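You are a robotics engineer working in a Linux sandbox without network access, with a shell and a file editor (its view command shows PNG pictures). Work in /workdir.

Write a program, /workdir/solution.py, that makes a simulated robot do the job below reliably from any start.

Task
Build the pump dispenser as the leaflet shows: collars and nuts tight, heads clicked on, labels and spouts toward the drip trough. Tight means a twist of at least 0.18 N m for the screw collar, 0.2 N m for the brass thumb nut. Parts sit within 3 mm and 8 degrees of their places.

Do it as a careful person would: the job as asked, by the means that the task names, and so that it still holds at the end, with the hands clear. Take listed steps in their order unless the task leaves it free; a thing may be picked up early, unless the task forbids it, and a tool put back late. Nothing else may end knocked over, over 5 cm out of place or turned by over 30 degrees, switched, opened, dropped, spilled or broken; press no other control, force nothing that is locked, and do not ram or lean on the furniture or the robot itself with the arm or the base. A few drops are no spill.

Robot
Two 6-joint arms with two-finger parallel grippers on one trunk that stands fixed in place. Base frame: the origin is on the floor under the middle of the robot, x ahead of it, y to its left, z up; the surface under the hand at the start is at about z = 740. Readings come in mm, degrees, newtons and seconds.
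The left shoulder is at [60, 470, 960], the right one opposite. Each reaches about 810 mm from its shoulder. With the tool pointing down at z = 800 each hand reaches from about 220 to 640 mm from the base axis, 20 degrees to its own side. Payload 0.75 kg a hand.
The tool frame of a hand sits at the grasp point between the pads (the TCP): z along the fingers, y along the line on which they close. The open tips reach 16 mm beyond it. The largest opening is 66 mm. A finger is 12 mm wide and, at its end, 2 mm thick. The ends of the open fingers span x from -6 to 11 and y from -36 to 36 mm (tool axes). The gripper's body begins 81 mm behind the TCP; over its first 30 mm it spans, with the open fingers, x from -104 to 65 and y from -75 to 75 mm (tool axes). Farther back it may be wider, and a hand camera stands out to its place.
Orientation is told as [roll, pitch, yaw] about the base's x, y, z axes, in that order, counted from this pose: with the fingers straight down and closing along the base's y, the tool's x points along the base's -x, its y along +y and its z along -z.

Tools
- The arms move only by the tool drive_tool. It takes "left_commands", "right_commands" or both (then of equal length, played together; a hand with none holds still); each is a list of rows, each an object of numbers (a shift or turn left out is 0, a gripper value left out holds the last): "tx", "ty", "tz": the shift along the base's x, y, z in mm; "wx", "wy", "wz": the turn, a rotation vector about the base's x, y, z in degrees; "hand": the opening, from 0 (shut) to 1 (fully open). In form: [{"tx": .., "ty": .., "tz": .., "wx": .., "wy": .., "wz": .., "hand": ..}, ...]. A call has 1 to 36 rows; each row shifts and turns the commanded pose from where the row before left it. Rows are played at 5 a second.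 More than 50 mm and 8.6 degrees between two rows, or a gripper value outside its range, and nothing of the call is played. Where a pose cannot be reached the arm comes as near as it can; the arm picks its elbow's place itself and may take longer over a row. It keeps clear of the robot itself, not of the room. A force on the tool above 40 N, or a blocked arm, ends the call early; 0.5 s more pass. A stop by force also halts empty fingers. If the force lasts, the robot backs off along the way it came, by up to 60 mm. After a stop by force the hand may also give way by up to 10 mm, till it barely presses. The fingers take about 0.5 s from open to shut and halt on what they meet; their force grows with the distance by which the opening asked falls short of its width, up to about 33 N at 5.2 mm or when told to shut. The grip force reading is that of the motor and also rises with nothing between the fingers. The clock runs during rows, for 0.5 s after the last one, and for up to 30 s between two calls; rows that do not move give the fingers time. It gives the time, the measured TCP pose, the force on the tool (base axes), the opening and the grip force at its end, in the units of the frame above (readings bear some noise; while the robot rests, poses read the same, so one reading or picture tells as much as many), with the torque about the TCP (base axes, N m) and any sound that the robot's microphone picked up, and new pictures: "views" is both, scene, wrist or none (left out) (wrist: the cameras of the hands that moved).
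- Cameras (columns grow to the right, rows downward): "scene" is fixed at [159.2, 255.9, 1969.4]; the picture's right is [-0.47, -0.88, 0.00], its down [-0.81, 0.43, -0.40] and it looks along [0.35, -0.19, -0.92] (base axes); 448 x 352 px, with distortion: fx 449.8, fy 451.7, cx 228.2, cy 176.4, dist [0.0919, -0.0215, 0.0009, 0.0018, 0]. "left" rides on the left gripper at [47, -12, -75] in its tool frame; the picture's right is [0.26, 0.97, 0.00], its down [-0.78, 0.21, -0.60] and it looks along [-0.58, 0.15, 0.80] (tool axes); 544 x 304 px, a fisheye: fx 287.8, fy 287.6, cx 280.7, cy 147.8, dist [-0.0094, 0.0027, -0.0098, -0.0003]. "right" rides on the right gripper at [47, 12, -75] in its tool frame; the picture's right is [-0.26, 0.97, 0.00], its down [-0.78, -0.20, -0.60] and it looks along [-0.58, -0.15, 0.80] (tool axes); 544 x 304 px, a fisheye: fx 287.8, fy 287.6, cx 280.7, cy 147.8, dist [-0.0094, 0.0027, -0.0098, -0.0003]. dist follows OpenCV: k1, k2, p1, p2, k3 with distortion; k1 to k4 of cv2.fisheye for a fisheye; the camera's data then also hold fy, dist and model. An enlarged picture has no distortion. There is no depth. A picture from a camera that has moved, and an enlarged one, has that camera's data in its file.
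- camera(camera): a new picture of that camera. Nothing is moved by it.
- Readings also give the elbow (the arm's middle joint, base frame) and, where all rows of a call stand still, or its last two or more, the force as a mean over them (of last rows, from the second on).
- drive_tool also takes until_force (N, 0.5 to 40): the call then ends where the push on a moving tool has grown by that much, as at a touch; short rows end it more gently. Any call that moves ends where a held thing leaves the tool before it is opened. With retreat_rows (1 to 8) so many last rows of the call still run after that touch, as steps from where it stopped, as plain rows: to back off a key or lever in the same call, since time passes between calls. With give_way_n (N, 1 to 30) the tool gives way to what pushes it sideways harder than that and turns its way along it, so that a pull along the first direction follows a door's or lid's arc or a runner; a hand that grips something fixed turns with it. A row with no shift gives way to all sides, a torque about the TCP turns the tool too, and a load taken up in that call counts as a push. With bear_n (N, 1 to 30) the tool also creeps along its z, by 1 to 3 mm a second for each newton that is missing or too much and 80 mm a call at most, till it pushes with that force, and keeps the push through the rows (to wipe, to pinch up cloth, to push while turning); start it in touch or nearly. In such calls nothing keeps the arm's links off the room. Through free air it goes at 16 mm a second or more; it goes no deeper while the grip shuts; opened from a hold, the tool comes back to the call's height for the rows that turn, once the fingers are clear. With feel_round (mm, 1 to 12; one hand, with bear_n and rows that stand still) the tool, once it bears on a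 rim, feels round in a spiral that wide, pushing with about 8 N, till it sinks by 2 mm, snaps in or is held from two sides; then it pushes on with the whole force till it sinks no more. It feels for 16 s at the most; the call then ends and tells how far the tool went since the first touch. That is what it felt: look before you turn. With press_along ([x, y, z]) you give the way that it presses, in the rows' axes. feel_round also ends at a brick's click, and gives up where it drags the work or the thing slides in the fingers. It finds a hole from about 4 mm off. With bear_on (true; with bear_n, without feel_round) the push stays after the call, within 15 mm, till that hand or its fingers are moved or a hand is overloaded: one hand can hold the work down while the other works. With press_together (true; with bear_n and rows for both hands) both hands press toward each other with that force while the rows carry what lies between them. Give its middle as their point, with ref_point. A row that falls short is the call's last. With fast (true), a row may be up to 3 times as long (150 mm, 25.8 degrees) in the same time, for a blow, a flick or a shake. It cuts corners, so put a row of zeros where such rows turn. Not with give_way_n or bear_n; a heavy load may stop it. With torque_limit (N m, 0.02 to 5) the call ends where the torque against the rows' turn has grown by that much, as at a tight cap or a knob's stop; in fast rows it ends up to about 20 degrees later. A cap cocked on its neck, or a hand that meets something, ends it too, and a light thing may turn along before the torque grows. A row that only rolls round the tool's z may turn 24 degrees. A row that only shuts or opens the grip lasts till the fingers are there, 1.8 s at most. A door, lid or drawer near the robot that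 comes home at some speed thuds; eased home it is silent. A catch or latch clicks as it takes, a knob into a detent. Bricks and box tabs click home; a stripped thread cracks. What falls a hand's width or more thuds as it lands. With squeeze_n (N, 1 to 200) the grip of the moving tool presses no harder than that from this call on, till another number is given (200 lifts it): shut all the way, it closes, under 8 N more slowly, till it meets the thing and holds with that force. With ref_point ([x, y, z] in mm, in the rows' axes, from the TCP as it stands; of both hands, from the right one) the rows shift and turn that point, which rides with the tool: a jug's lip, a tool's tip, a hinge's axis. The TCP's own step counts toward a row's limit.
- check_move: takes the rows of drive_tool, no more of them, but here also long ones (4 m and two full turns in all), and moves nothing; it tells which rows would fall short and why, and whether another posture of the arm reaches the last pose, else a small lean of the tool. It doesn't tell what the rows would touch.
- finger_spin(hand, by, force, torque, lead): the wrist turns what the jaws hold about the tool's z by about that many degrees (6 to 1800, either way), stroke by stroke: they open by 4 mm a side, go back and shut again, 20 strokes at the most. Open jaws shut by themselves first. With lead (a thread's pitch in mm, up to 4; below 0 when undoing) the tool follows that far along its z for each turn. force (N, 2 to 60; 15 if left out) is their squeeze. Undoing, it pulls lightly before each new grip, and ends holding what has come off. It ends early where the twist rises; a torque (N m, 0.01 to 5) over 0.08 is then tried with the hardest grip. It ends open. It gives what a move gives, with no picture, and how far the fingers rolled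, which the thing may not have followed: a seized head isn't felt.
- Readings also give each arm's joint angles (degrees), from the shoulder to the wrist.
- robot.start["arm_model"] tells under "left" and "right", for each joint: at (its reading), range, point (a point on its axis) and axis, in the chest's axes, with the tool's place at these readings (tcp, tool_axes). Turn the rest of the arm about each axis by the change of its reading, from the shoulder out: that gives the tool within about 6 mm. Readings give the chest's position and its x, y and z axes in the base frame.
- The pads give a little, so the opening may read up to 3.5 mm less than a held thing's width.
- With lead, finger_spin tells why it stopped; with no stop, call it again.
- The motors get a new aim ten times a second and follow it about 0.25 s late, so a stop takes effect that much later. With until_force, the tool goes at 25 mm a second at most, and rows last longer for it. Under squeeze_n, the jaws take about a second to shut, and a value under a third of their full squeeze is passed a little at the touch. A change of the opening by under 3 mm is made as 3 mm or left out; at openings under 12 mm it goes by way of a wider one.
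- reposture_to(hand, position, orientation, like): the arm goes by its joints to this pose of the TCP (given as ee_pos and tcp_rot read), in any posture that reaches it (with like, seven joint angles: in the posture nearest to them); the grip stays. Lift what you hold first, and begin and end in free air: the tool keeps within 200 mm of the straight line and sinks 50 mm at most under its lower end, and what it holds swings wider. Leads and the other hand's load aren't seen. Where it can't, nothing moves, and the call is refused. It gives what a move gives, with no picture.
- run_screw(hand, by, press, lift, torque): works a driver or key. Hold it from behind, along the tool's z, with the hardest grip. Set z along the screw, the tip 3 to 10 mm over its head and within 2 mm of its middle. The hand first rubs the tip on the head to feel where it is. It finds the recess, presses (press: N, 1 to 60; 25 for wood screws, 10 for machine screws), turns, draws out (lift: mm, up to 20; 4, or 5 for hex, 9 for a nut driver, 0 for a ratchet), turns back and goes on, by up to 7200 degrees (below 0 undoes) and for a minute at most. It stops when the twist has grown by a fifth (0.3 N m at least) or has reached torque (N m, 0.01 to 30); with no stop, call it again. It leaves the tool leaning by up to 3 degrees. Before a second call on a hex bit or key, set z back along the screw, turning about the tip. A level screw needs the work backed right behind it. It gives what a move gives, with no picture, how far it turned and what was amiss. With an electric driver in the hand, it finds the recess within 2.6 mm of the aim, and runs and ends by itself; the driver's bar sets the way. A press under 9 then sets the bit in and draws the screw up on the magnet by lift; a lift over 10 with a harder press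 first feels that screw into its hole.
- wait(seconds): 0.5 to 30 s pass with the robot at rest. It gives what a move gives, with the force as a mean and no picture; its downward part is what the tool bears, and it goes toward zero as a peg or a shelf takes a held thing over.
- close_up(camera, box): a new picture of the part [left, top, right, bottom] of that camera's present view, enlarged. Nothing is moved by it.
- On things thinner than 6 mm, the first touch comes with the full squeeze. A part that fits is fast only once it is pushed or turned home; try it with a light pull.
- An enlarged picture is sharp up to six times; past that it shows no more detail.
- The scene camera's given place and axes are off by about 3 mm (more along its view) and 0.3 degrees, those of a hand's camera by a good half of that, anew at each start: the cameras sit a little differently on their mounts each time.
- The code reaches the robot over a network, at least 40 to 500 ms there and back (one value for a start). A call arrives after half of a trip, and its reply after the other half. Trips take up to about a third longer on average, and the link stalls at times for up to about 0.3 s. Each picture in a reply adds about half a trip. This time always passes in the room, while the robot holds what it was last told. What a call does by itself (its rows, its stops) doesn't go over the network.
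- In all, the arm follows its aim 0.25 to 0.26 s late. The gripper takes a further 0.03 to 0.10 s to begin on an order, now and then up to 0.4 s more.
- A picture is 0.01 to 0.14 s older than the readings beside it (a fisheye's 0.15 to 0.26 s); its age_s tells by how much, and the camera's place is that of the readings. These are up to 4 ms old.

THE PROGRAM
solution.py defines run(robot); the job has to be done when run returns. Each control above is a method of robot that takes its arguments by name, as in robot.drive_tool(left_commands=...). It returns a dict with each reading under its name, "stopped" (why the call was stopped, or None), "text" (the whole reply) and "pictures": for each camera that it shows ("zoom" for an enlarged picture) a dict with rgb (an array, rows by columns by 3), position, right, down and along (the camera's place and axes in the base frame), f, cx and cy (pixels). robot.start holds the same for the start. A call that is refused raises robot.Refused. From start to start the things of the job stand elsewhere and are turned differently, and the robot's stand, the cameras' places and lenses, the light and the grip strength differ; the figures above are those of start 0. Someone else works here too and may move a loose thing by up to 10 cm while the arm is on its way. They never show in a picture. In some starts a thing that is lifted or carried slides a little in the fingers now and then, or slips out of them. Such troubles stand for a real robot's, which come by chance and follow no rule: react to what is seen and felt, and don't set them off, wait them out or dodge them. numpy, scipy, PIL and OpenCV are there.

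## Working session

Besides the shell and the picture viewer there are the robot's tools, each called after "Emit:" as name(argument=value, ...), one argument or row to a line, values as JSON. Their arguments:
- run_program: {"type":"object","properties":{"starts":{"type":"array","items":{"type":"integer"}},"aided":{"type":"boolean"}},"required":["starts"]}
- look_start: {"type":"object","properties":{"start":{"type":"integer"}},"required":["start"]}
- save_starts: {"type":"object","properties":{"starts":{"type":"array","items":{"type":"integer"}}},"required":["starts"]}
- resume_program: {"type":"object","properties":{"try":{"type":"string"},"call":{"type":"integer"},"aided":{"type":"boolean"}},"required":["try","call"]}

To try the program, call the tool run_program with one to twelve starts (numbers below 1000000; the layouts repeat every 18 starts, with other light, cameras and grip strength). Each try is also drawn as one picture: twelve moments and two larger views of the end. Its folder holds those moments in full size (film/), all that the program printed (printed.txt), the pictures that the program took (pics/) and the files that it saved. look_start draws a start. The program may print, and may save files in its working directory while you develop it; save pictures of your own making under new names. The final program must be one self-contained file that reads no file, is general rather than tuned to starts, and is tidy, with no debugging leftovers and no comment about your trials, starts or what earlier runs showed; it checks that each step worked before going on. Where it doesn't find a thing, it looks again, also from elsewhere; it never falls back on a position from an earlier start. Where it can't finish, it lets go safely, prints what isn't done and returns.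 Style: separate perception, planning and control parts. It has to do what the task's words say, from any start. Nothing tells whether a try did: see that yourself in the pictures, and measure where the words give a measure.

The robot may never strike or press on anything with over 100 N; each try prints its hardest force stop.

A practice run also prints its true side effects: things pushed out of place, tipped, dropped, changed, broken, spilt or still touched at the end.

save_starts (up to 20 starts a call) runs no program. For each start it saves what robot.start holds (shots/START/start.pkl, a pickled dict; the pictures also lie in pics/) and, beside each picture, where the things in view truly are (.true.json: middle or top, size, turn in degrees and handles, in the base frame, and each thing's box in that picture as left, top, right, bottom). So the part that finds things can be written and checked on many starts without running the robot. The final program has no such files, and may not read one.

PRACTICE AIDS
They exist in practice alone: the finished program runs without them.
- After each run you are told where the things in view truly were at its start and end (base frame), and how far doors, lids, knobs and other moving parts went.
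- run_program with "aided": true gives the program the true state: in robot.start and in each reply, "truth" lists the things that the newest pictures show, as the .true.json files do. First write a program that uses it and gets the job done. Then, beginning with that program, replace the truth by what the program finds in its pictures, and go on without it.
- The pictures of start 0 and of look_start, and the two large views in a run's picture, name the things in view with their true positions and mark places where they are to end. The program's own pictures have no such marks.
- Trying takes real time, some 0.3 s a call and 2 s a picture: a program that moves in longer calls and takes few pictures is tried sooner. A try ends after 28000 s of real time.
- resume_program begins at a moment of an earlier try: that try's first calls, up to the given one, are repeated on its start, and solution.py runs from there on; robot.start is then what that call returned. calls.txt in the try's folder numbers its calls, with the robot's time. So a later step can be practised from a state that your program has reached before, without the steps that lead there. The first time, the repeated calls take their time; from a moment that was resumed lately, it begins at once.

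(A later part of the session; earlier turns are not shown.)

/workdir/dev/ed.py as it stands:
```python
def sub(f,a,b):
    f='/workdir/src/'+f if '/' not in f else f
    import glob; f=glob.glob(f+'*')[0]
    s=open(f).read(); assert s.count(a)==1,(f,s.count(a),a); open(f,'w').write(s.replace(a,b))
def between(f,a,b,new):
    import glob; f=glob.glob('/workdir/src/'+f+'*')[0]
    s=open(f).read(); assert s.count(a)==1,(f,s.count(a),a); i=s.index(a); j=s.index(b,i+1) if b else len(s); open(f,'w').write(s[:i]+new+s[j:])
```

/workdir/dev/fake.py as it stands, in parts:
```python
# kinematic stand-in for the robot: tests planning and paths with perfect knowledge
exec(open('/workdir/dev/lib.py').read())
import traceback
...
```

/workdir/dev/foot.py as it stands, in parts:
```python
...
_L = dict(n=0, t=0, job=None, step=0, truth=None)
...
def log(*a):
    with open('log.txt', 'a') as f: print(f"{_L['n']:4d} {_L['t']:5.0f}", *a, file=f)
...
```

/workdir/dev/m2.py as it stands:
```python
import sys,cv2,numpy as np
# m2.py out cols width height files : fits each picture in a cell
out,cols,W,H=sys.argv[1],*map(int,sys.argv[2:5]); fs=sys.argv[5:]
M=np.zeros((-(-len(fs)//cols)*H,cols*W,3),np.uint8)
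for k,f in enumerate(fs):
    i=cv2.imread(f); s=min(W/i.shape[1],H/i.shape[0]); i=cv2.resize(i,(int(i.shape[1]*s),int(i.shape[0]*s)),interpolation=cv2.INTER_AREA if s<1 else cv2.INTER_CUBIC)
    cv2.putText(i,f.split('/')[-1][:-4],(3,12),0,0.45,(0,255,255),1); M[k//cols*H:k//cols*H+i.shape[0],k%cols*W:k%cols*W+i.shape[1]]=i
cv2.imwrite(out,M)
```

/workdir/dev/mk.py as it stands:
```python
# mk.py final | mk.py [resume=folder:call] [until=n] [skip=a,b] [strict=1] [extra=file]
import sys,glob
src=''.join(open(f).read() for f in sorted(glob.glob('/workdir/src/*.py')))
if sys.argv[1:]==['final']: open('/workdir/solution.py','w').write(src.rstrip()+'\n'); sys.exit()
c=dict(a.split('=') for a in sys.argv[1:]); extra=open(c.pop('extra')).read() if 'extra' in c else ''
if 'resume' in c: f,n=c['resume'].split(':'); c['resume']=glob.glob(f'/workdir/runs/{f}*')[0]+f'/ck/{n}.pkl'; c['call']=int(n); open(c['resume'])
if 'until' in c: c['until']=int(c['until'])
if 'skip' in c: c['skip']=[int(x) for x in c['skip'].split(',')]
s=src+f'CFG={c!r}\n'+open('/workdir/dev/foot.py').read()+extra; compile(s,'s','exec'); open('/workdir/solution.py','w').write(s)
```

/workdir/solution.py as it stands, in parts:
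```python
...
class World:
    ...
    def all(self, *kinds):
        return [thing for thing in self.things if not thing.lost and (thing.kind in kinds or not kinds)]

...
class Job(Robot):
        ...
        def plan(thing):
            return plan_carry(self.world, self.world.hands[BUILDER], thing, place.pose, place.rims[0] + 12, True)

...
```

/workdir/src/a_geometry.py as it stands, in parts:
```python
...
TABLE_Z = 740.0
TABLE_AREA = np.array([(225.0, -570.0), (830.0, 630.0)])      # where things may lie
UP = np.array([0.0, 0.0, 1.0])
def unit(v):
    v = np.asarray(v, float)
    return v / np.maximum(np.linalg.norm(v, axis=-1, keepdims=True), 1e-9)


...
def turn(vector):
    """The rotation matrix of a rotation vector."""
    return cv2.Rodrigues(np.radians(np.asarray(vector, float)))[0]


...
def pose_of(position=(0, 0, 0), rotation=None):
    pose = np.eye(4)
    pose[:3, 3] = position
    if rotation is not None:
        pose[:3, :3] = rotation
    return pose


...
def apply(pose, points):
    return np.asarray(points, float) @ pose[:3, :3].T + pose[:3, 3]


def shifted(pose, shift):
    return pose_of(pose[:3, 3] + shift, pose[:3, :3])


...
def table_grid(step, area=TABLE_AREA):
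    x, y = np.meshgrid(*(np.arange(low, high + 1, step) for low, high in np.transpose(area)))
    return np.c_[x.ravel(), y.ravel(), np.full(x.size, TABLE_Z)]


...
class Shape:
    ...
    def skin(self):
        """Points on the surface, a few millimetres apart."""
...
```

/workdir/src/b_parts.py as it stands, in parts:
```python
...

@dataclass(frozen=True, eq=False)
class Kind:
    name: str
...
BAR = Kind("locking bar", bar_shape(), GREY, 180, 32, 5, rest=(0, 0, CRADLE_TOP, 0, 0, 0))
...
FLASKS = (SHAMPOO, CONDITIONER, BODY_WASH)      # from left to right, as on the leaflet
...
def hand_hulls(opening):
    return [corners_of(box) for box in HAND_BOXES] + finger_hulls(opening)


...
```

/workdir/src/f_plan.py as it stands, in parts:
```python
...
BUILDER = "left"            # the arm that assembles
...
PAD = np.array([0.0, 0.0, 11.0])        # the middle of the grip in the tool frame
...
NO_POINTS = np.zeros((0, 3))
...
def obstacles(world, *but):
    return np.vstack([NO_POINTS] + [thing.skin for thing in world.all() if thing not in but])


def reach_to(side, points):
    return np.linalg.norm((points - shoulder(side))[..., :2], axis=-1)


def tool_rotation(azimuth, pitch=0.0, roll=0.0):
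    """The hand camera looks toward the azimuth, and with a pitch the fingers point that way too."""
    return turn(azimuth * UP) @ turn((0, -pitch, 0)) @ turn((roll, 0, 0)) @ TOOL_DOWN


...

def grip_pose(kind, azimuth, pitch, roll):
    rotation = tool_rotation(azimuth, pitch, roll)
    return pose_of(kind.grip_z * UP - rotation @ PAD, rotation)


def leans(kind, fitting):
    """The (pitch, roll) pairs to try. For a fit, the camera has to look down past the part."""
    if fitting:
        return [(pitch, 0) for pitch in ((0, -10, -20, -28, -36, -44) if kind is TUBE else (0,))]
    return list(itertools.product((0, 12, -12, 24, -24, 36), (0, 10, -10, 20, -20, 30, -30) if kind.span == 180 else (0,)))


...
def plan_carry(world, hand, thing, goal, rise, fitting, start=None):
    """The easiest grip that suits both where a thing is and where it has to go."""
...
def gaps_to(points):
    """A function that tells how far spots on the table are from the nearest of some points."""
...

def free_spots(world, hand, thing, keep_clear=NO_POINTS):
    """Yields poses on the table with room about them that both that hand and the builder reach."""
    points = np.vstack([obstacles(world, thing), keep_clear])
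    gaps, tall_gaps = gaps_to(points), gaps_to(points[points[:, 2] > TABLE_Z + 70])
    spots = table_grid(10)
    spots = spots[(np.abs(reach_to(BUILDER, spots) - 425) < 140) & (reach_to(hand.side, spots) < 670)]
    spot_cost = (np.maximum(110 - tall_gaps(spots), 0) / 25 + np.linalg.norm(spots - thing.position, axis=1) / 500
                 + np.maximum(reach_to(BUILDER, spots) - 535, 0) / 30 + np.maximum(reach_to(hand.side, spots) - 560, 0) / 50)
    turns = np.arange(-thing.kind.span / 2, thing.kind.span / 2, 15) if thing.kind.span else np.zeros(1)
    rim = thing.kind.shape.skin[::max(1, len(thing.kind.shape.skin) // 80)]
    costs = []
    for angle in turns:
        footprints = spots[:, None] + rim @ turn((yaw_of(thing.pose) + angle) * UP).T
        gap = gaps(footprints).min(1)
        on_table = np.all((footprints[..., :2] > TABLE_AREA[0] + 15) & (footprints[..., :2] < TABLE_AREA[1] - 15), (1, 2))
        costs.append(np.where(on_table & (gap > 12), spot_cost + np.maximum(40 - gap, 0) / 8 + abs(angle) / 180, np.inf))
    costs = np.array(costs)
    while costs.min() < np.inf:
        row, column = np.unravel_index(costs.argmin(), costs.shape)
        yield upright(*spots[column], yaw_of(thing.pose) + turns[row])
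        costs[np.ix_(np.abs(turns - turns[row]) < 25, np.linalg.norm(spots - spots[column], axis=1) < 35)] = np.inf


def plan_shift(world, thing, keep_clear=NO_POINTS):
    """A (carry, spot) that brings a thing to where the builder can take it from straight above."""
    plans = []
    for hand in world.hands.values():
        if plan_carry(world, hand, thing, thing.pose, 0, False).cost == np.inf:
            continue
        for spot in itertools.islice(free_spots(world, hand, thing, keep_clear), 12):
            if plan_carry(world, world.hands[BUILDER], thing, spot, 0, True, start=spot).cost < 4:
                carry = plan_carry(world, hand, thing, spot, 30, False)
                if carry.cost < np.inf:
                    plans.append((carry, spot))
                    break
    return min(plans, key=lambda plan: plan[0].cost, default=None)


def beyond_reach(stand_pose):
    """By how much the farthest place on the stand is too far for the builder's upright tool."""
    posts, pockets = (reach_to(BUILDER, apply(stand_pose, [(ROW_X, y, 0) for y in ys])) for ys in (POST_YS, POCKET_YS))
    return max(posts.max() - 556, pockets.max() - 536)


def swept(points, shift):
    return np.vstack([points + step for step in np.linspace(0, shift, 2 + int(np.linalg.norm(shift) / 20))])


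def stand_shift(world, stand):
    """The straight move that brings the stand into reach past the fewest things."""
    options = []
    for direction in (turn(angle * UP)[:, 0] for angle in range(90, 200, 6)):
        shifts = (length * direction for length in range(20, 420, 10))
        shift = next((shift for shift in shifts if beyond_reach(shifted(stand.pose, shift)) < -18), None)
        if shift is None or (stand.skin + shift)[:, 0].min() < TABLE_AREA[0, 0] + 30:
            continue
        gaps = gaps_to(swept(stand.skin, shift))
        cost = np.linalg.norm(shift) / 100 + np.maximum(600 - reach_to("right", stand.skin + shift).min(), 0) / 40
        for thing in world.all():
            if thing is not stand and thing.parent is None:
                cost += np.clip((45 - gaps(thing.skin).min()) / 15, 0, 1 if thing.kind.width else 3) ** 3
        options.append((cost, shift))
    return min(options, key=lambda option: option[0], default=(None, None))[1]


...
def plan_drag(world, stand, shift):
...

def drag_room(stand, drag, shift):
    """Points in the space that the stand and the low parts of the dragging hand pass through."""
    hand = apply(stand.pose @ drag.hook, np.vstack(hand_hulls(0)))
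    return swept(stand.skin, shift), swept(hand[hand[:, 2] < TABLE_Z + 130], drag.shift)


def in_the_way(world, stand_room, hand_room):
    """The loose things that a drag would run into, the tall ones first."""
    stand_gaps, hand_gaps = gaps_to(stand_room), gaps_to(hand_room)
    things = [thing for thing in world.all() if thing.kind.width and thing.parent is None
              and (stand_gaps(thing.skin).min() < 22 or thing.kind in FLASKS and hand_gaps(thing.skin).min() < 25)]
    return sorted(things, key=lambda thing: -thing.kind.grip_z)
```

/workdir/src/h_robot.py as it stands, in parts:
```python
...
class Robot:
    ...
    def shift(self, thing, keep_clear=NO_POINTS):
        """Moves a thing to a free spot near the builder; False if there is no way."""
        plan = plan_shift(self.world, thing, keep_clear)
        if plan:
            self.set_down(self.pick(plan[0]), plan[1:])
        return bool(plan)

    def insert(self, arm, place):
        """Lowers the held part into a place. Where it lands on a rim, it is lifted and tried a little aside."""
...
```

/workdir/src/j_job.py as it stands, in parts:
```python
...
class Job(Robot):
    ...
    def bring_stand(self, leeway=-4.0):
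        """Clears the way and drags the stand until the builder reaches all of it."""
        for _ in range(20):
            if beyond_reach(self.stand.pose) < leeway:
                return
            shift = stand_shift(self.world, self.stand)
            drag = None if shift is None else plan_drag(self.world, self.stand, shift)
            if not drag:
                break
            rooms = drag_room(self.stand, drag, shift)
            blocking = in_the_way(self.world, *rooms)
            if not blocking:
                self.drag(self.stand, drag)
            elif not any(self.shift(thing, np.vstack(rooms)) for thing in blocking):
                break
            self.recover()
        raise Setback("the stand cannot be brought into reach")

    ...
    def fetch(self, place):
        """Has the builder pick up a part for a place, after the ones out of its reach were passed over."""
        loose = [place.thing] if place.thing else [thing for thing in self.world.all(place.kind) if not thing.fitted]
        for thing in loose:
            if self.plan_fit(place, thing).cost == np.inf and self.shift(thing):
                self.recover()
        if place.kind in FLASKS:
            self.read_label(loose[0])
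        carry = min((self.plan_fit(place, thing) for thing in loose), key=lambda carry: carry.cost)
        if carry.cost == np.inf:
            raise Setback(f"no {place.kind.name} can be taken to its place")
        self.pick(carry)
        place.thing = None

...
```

View /workdir/view/a.png

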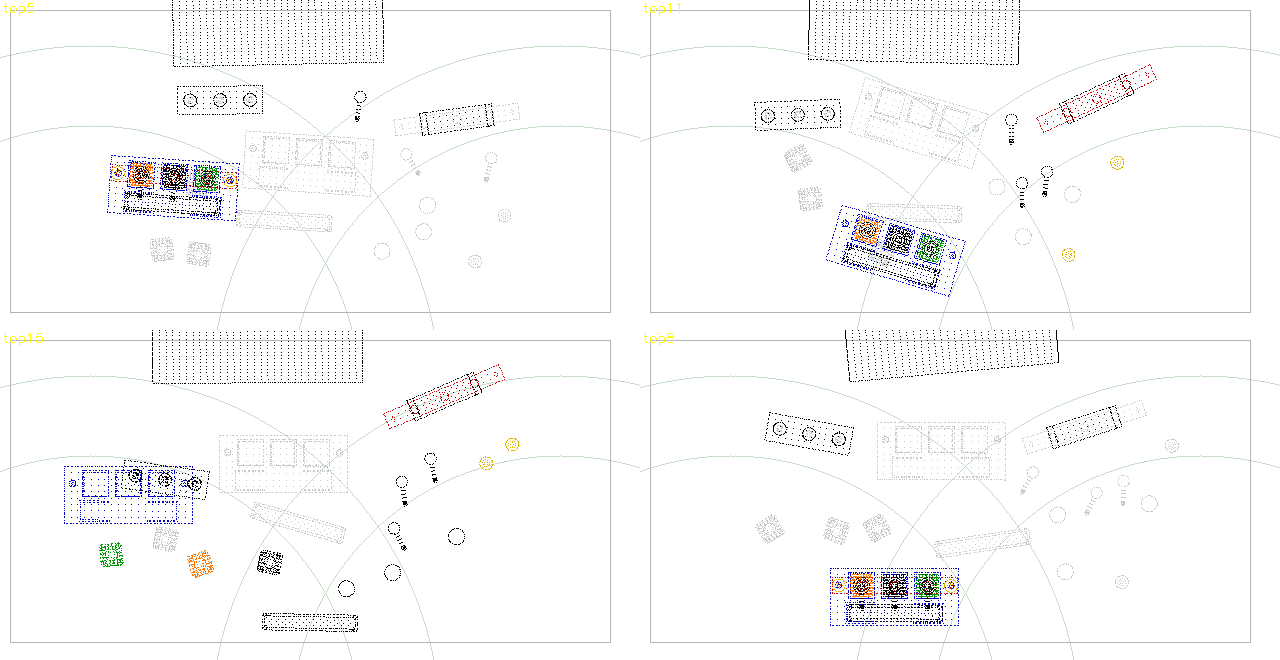

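```bash
cd /workdir && cat > /tmp/e.py <<'E'
import sys; sys.path.insert(0,'/workdir/dev')
from ed import *
sub('f_','''    return list(itertools.product((0, 12, -12, 24, -24, 36), (0, 10, -10, 20, -20, 30, -30) if kind.span == 180 else (0,)))''','''    rolls = (0, 10, -10, 20, -20, 28, -28) if kind.span == 180 else (0,)
    return list(itertools.product((0, 12, -12, 24, -24, 36, 46), rolls))''')
between('f_','def free_spots(','    turns = np','''def free_spots(world, hand, thing, keep_clear=NO_POINTS, builder_reach=565):
    """Yields poses on the table with room about them that both that hand and the builder reach."""
    points = np.vstack([obstacles(world, thing), keep_clear])
    gaps, tall_gaps = gaps_to(points), gaps_to(points[points[:, 2] > TABLE_Z + 70])
    spots = table_grid(10)
    to_builder, to_hand = reach_to(BUILDER, spots), reach_to(hand.side, spots)
    spot_cost = (np.maximum(110 - tall_gaps(spots), 0) / 25 + np.linalg.norm(spots - thing.position, axis=1) / 500
                 + np.maximum(to_builder - 535, 0) / 30 + np.maximum(to_hand - 560, 0) / 50
                 + np.maximum(TABLE_AREA[0, 0] + 110 - spots[:, 0], 0) / 80)
    reached = (to_builder > 285) & (to_builder < builder_reach) & (to_hand < 670)
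    spots, spot_cost = spots[reached], spot_cost[reached]
''')
sub('f_','''        on_table = np.all((footprints[..., :2] > TABLE_AREA[0] + 15) & (footprints[..., :2] < TABLE_AREA[1] - 15), (1, 2))
        costs.append(np.where(on_table & (gap > 12), spot_cost + np.maximum(40 - gap, 0) / 8 + abs(angle) / 180, np.inf))''','''        rim_gap = np.minimum(footprints[..., :2] - TABLE_AREA[0], TABLE_AREA[1] - footprints[..., :2]).min((1, 2))
        cost = spot_cost + np.maximum(40 - gap, 0) / 8 + abs(angle) / 180
        costs.append(np.where((rim_gap > 15) & (gap > 12), cost, np.inf))''')
between('f_','def plan_shift(','def beyond_reach','''def plan_shift(world, thing, keep_clear=NO_POINTS):
    """A (carry, spot) that brings a thing to where the builder can take it: from straight above, if possible."""
    plans = []
    for hand in world.hands.values():
        if plan_carry(world, hand, thing, thing.pose, 0, False).cost == np.inf:
            continue
        options = ((spot, reach < 600) for reach in (565, 650)
                   for spot in itertools.islice(free_spots(world, hand, thing, keep_clear, reach), 12))
        for spot, near in options:
            if plan_carry(world, world.hands[BUILDER], thing, spot, 0, near, start=spot).cost < 4:
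                carry = plan_carry(world, hand, thing, spot, 30, False)
                if carry.cost < np.inf:
                    carry.cost += 0 if near else 5
                    plans.append((carry, spot))
                    break
    return min(plans, key=lambda plan: plan[0].cost, default=None)


''')
between('f_','def stand_shift(','@dataclass\nclass Drag','''def stand_route(world, stand):
    """One or two straight moves that bring the stand into reach past the fewest things."""
    others = [(thing.kind, thing.skin) for thing in world.all() if thing is not stand and thing.parent is None]
    plate = stand.skin[stand.skin[:, 2] < TABLE_Z + 2]

    def cost_of(start, shift):
        gaps = gaps_to(swept(plate + start + 15 * unit(shift), shift - 15 * unit(shift)))
        crowding = sum(np.clip((45 - gaps(skin).min()) / 15, 0, 1 if kind.width else 3) ** 4 for kind, skin in others)
        return 1 + np.linalg.norm(shift) / 100 + crowding

    options = []
    for pull in (0, 60, 120, 180):
        first = np.array([-pull, 0.0, 0.0])
        first_cost = cost_of(0, first) if pull else 0
        for direction in (turn(angle * UP)[:, 0] for angle in range(90, 200, 6)):
            ends = (first + length * direction for length in range(20, 420, 10))
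            end = next((end for end in ends if beyond_reach(shifted(stand.pose, end)) < -18), None)
            if end is not None and (plate + end)[:, 0].min() > TABLE_AREA[0, 0] + 30:
                hindrance = max(600 - reach_to("right", plate + end).min(), 0) / 40
                legs = [first, end - first] if pull else [end]
                options.append((first_cost + cost_of(first, end - first) + hindrance, legs))
    return min(options, key=lambda option: option[0], default=(None, []))[1]


''')
between('f_','def drag_room(','def in_the_way','''def drag_room(stand, drag, legs):
    """Points in the space that the stand and the low parts of the dragging hand pass through."""
    hand = apply(stand.pose @ drag.hook, np.vstack(hand_hulls(0)))
    return (np.vstack([swept(stand.skin + start, leg) for start, leg in zip([0, *legs], legs)]),
            swept(hand[hand[:, 2] < TABLE_Z + 130], drag.shift))


''')
sub('j_','''            shift = stand_shift(self.world, self.stand)
            drag = None if shift is None else plan_drag(self.world, self.stand, shift)
''','''            legs = stand_route(self.world, self.stand)
            drag = legs and plan_drag(self.world, self.stand, legs[0])
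''')
sub('j_','drag_room(self.stand, drag, shift)','drag_room(self.stand, drag, legs)')
sub('j_','        for thing in loose:\n','        for thing in 2 * loose:\n')
E
python /tmp/e.py; cat > dev/fk <<'E'
#!/bin/bash
# planning test on all layouts, brief output
cd /workdir; export OMP_NUM_THREADS=1; (python dev/fake.py 0 1 2 3 4 5 6 7 8 > /tmp/f1.txt 2>&1 & python dev/fake.py 9 10 11 12 13 14 15 16 17 > /tmp/f2.txt 2>&1; wait)
cat /tmp/f1.txt /tmp/f2.txt | tr -d '\n' | sed "s/==/\n/g" | sed "s/  */ /g; s/ t0)/)/g; s/[LR]:[a-z]*([0-2]\.[0-9]\( t[12].\)\?)//g; s/ [>o]//g; s/'stand [0-9.]*',\?//g; s/! \[ *\]//g; s/L:tube([23]\.. t..)//g; s/L:trou(5..)//; s/! \['stand -2.4'\]//; s/calls.*//; s/  */ /g" | cut -c1-400
E
chmod +x dev/fk; dev/fk
```

```text
 0 DRAG left c5.2 y-1 t32 [-178. 129.] L:tube(4.0 t36) sim 827s 
 1 DRAG left c7.4 y67 t40 [-178. 129.] sim 840s 
 2 DRAG left c2.5 y-3 t8 [-111. 100.] R:bar(3.4 t16) sim 808s 
 3 DRAG left c3.8 y-1 t24 [-173. 100.] sim 828s 
 4 DRAG left c7.6 y0 t40 [-97. 71.] DRAG left c1.4 y-1 t0 [-52. 47.] sim 851s 
 5 DRAG left c4.8 y-3 t24 [-50. 235.] L:tube(4.4 t44) R:head(4.1 t46) sim 798s 
 6 DRAG left c4.6 y-1 t32 [-60. 0.] DRAG left c2.5 y-3 t8 [-85. 147.] sim 845s 
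 7 DRAG right c4.8 y1 t32 [-60. 0.] DRAG right c7.3 y1 t16 [-33. 74.] DRAG left c2.2 y-4 t8 [-15. 139.] L:tube(4.1 t36) L:tube(4.4 t44) sim 894s 
 8 DRAG left c6.5 y66 t40 [-60. 0.] SETBACK the stand cannot be brought into reach sim 108s 
 9 DRAG left c3.0 y-3 t16 [-127. 141.] sim 793s 
 10 DRAG left c4.3 y-0 t32 [-192. 85.] R:bar(6.0 t28) sim 837s 
 11 DRAG left c4.6 y-0 t32 [-120. 0.] DRAG left c2.4 y-1 t0 [-41. 91.] sim 852s 
 12 DRAG left c9.1 y-1 t40 [-116. 104.] DRAG left c1.9 y-4 t8 [-45. 78.] R:bar(3.6 t26) sim 831s 
 13 DRAG left c6.5 y-0 t40 [-147. 163.] L:tube(4.1 t36) L:tube(4.1 t36) L:tube(4.2 t36) sim 836s 
 14 DRAG left c3.4 y-0 t24 [-146. 65.] sim 791s 
 15 DRAG left c4.3 y-0 t32 [-180. 0.] DRAG left c2.0 y-4 t8 [ 0. 90.] L:trou(6.7) SETBACK no locking bar can be taken to its place sim 549s 
 16 DRAG left c3.2 y-3 t16 [-69. 155.] sim 801s 
 17 DRAG left c3.9 y-2 t16 [-106. 146.] sim 824s 
```

```bash
cd /workdir && python dev/m2.py view/a.png 2 640 330 /tmp/top{8,15}.png; grep -A1 '== 8' /tmp/f1.txt | cut -c1-300
```

```text
== 8  o  o  L:sham(0.3 t0)  >  L:cond(0.3 t0)  >  R:trou(0.3 t0)  >  DRAG left c6.5 y66 t40 [-60.   0.] SETBACK the stand cannot be brought into reach
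```

View /workdir/view/a.png

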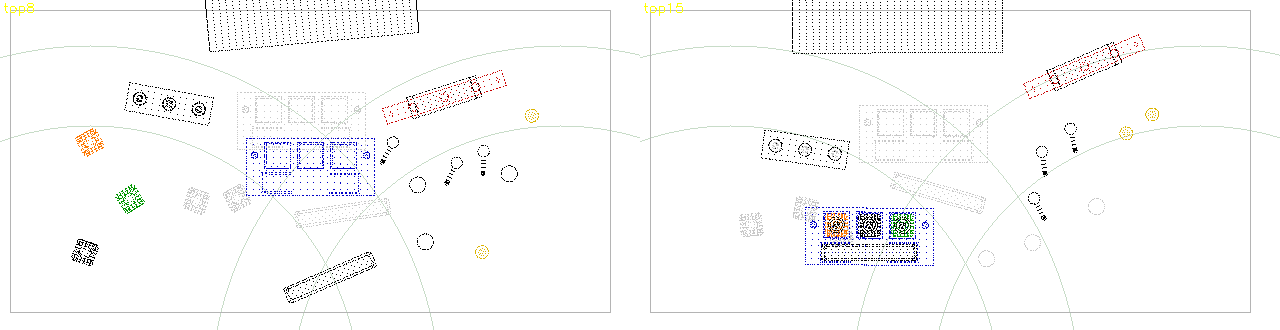

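```bash
cd /workdir && cat > /tmp/e.py <<'E'
import sys; sys.path.insert(0,'/workdir/dev')
from ed import *
sub('f_','(0, 10, -10, 20, -20, 28, -28)','(0, 10, -10, 18, -18, 25, -25, 30, -30, 34, -34)')
between('f_','def grip_pose(','def leans','''def grip_pose(kind, azimuth, pitch, roll):
    """With a roll, the fingers go deeper, so that the upper one still gets hold of its edge."""
    rotation = tool_rotation(azimuth, pitch, roll)
    deeper = max(kind.width / 2 * np.sin(np.radians(abs(roll))) - 4, 0)
    return pose_of(kind.grip_z * UP - rotation @ (PAD - deeper * UP), rotation)


''')
between('f_','def in_the_way(','','''def in_the_way(world, stand, stand_room, hand_room):
    """The loose things that a drag would run into, the tall ones first."""
    now, later, to_hand = gaps_to(stand.skin), gaps_to(stand_room), gaps_to(hand_room)
    things = [thing for thing in world.all() if thing.kind.width and thing.parent is None
              and (later(thing.skin).min() < min(22, now(thing.skin).min() - 5)
                   or thing.kind in FLASKS and to_hand(thing.skin).min() < 25)]
    return sorted(things, key=lambda thing: -thing.kind.grip_z)


''')
sub('j_','in_the_way(self.world, *rooms)','in_the_way(self.world, self.stand, *rooms)')
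E
python /tmp/e.py; export OMP_NUM_THREADS=1; (python dev/fake.py 8 & python dev/fake.py 15; wait) | grep -o 'SETBACK.*\|sim.*\|.:bar[^)]*)\|DRAG[^]]*]'
cat > dev/x2.py <<'E'
def _bar(s):
    b=s.world.all(BAR)[0]; log('shift', s.shift(b), [(t['centre'],t['yaw'],t['tilt']) for t in _L['truth'] if 'bar' in t['name']], b.position)
Job.steps=lambda s:[s.take_stock,lambda:(s.bring_stand(),_bar(s))]
E
python dev/mk.py extra=dev/x2.py until=1
```

```text
DRAG left c6.5 y66 t40 [-60.   0.]
DRAG left c4.1 y-3 t24 [-118.  162.]
R:bar(3.6 t18)
L:bar(2.1 t0)
sim 866s calls 395 cpu 23s
DRAG left c4.3 y-0 t32 [-180.    0.]
DRAG left c2.0 y-4 t8 [ 0. 90.]
R:bar(9.2 t34)
L:bar(2.1 t0)
sim 860s calls 395 cpu 29s
```

Emit:
run_program(
  starts=[51,44],
  aided=true,
)

```text
start 51: the program ran to its end; ended at 201 s after 99 calls; force stops 0; side effects: none; picture: runs/017_start51/film.png
truly, at the start (base frame, mm): dispenser stand middle [580.0, 83.0, 812.0], turned -90.0 degrees; drip trough middle [462.0, 54.0, 749.0], turned -106.0 degrees; shampoo flask middle [381.0, 250.0, 793.0], turned -71.0 degrees; dip tube middle [558.0, 380.0, 821.0], turned -98.0 degrees; conditioner flask middle [431.0, 319.0, 793.0], turned -101.0 degrees; dip tube middle [550.0, 320.0, 821.0], turned -98.0 degrees; body wash flask middle [400.0, 429.0, 793.0], turned -85.0 degrees; dip tube middle [541.0, 261.0, 821.0], turned -98.0 degrees; locking bar middle [714.0, -240.0, 762.0], turned -67.0 degrees; screw collar middle [330.0, -43.0, 748.0], turned -84.0 degrees; pump head middle [526.0, -157.0, 751.0], turned -81.0 degrees; screw collar middle [362.0, -136.0, 748.0], turned -110.0 degrees; pump head middle [435.0, -146.0, 751.0], turned -63.0 degrees; screw collar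 middle [434.0, -264.0, 748.0], turned -119.0 degrees; pump head middle [572.0, -216.0, 751.0], turned -77.0 degrees; brass thumb nut middle [580.0, -323.0, 747.0], turned -115.0 degrees
truly, at the end (base frame, mm): dispenser stand middle [380.0, 129.0, 812.0], turned -102.0 degrees; drip trough middle [278.0, 249.0, 749.0], turned -91.0 degrees; shampoo flask middle [520.0, 505.0, 793.0], turned -72.0 degrees; dip tube middle [558.0, 380.0, 821.0], turned -98.0 degrees; conditioner flask middle [360.0, 557.0, 793.0], turned -101.0 degrees; dip tube middle [550.0, 320.0, 821.0], turned -98.0 degrees; body wash flask middle [400.0, 429.0, 793.0], turned -85.0 degrees; dip tube middle [541.0, 261.0, 821.0], turned -98.0 degrees; locking bar middle [714.0, -240.0, 762.0], turned -67.0 degrees; screw collar middle [266.0, -42.0, 748.0], turned -83.0 degrees; pump head middle [526.0, -157.0, 751.0], turned -81.0 degrees; screw collar middle [362.0, -136.0, 748.0], turned -110.0 degrees; pump head middle [435.0, -146.0, 751.0], turned -63.0 degrees; screw collar middle [434.0, -264.0, 748.0], turned -119.0 degrees; pump head middle [572.0, -216.0, 751.0], turned -77.0 degrees; brass thumb nut middle [580.0, -323.0, 747.0], turned -115.0 degrees

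start 44: the program ran to its end; ended at 189 s after 99 calls; force stops 0; side effects: none; picture: runs/017_start44/film.png
truly, at the start (base frame, mm): dispenser stand middle [602.0, 42.0, 812.0], turned -90.0 degrees; drip trough middle [418.0, -40.0, 749.0], turned -82.0 degrees; shampoo flask middle [448.0, 170.0, 793.0], turned -61.0 degrees; dip tube middle [646.0, 364.0, 821.0], turned -100.0 degrees; conditioner flask middle [442.0, 251.0, 793.0], turned -109.0 degrees; dip tube middle [635.0, 305.0, 821.0], turned -100.0 degrees; body wash flask middle [446.0, 384.0, 793.0], turned -57.0 degrees; dip tube middle [624.0, 246.0, 821.0], turned -100.0 degrees; locking bar middle [648.0, -243.0, 762.0], turned -72.0 degrees; screw collar middle [474.0, -190.0, 748.0], turned -77.0 degrees; pump head middle [542.0, -131.0, 751.0], turned -119.0 degrees; screw collar middle [360.0, -205.0, 748.0], turned -123.0 degrees; pump head middle [501.0, -259.0, 751.0], turned -116.0 degrees; screw collar middle [496.0, -372.0, 748.0], turned -67.0 degrees; pump head middle [523.0, -320.0, 751.0], turned -92.0 degrees; brass thumb nut middle [340.0, -318.0, 747.0], turned -119.0 degrees
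truly, at the end (base frame, mm): dispenser stand middle [408.0, 191.0, 812.0], turned -93.0 degrees; drip trough middle [317.0, -3.0, 749.0], turned -52.0 degrees; shampoo flask middle [555.0, 470.0, 793.0], turned -61.0 degrees; dip tube middle [646.0, 364.0, 821.0], turned -100.0 degrees; conditioner flask middle [352.0, 490.0, 793.0], turned -108.0 degrees; dip tube middle [635.0, 305.0, 821.0], turned -100.0 degrees; body wash flask middle [446.0, 384.0, 793.0], turned -57.0 degrees; dip tube middle [624.0, 246.0, 821.0], turned -100.0 degrees; locking bar middle [264.0, -142.0, 744.0], turned 93.0 degrees; screw collar middle [474.0, -190.0, 748.0], turned -77.0 degrees; pump head middle [542.0, -131.0, 751.0], turned -119.0 degrees; screw collar middle [360.0, -205.0, 748.0], turned -123.0 degrees; pump head middle [501.0, -259.0, 751.0], turned -116.0 degrees; screw collar middle [496.0, -372.0, 748.0], turned -67.0 degrees; pump head middle [523.0, -320.0, 751.0], turned -92.0 degrees; brass thumb nut middle [340.0, -318.0, 747.0], turned -119.0 degrees
```

```bash
cd /workdir && ls runs && wc -l src/*.py
```

```text
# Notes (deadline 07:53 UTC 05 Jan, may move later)
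Leaflet: 1 stand, 2 trough into seat in front of pockets, 3 flasks (orange left(+y), white mid, green right; labels to trough), 4 tubes, 5 collars, 6 bar, 7 two nuts, 8 heads (spouts to trough).
truth lists omit the second nut. dev/tab.py prints layouts. dev/montage.py out cols scale files.
Arm: upper 306, forearm 300, wrist->TCP 200. Stand is beyond straight-down reach of both arms.
002_start0
003_start0
004_start0
005_start0
006_start2
006_start9
007_start0
008_start18
008_start19
008_start20
008_start21
008_start22
008_start23
008_start24
008_start25
008_start26
009_start27
009_start28
009_start29
009_start30
009_start31
009_start32
009_start33
009_start34
009_start35
010_start9
011_start2
011_start4
012_start2
013_start2
014_start2
015_start2
016_start2
017_start44
017_start51
   266 src/a_geometry.py
   273 src/b_parts.py
   256 src/c_view.py
   192 src/d_world.py
   196 src/e_eyes.py
   369 src/f_plan.py
   187 src/g_arm.py
   213 src/h_robot.py
    95 src/i_fasten.py
   175 src/j_job.py
  2222 total
```

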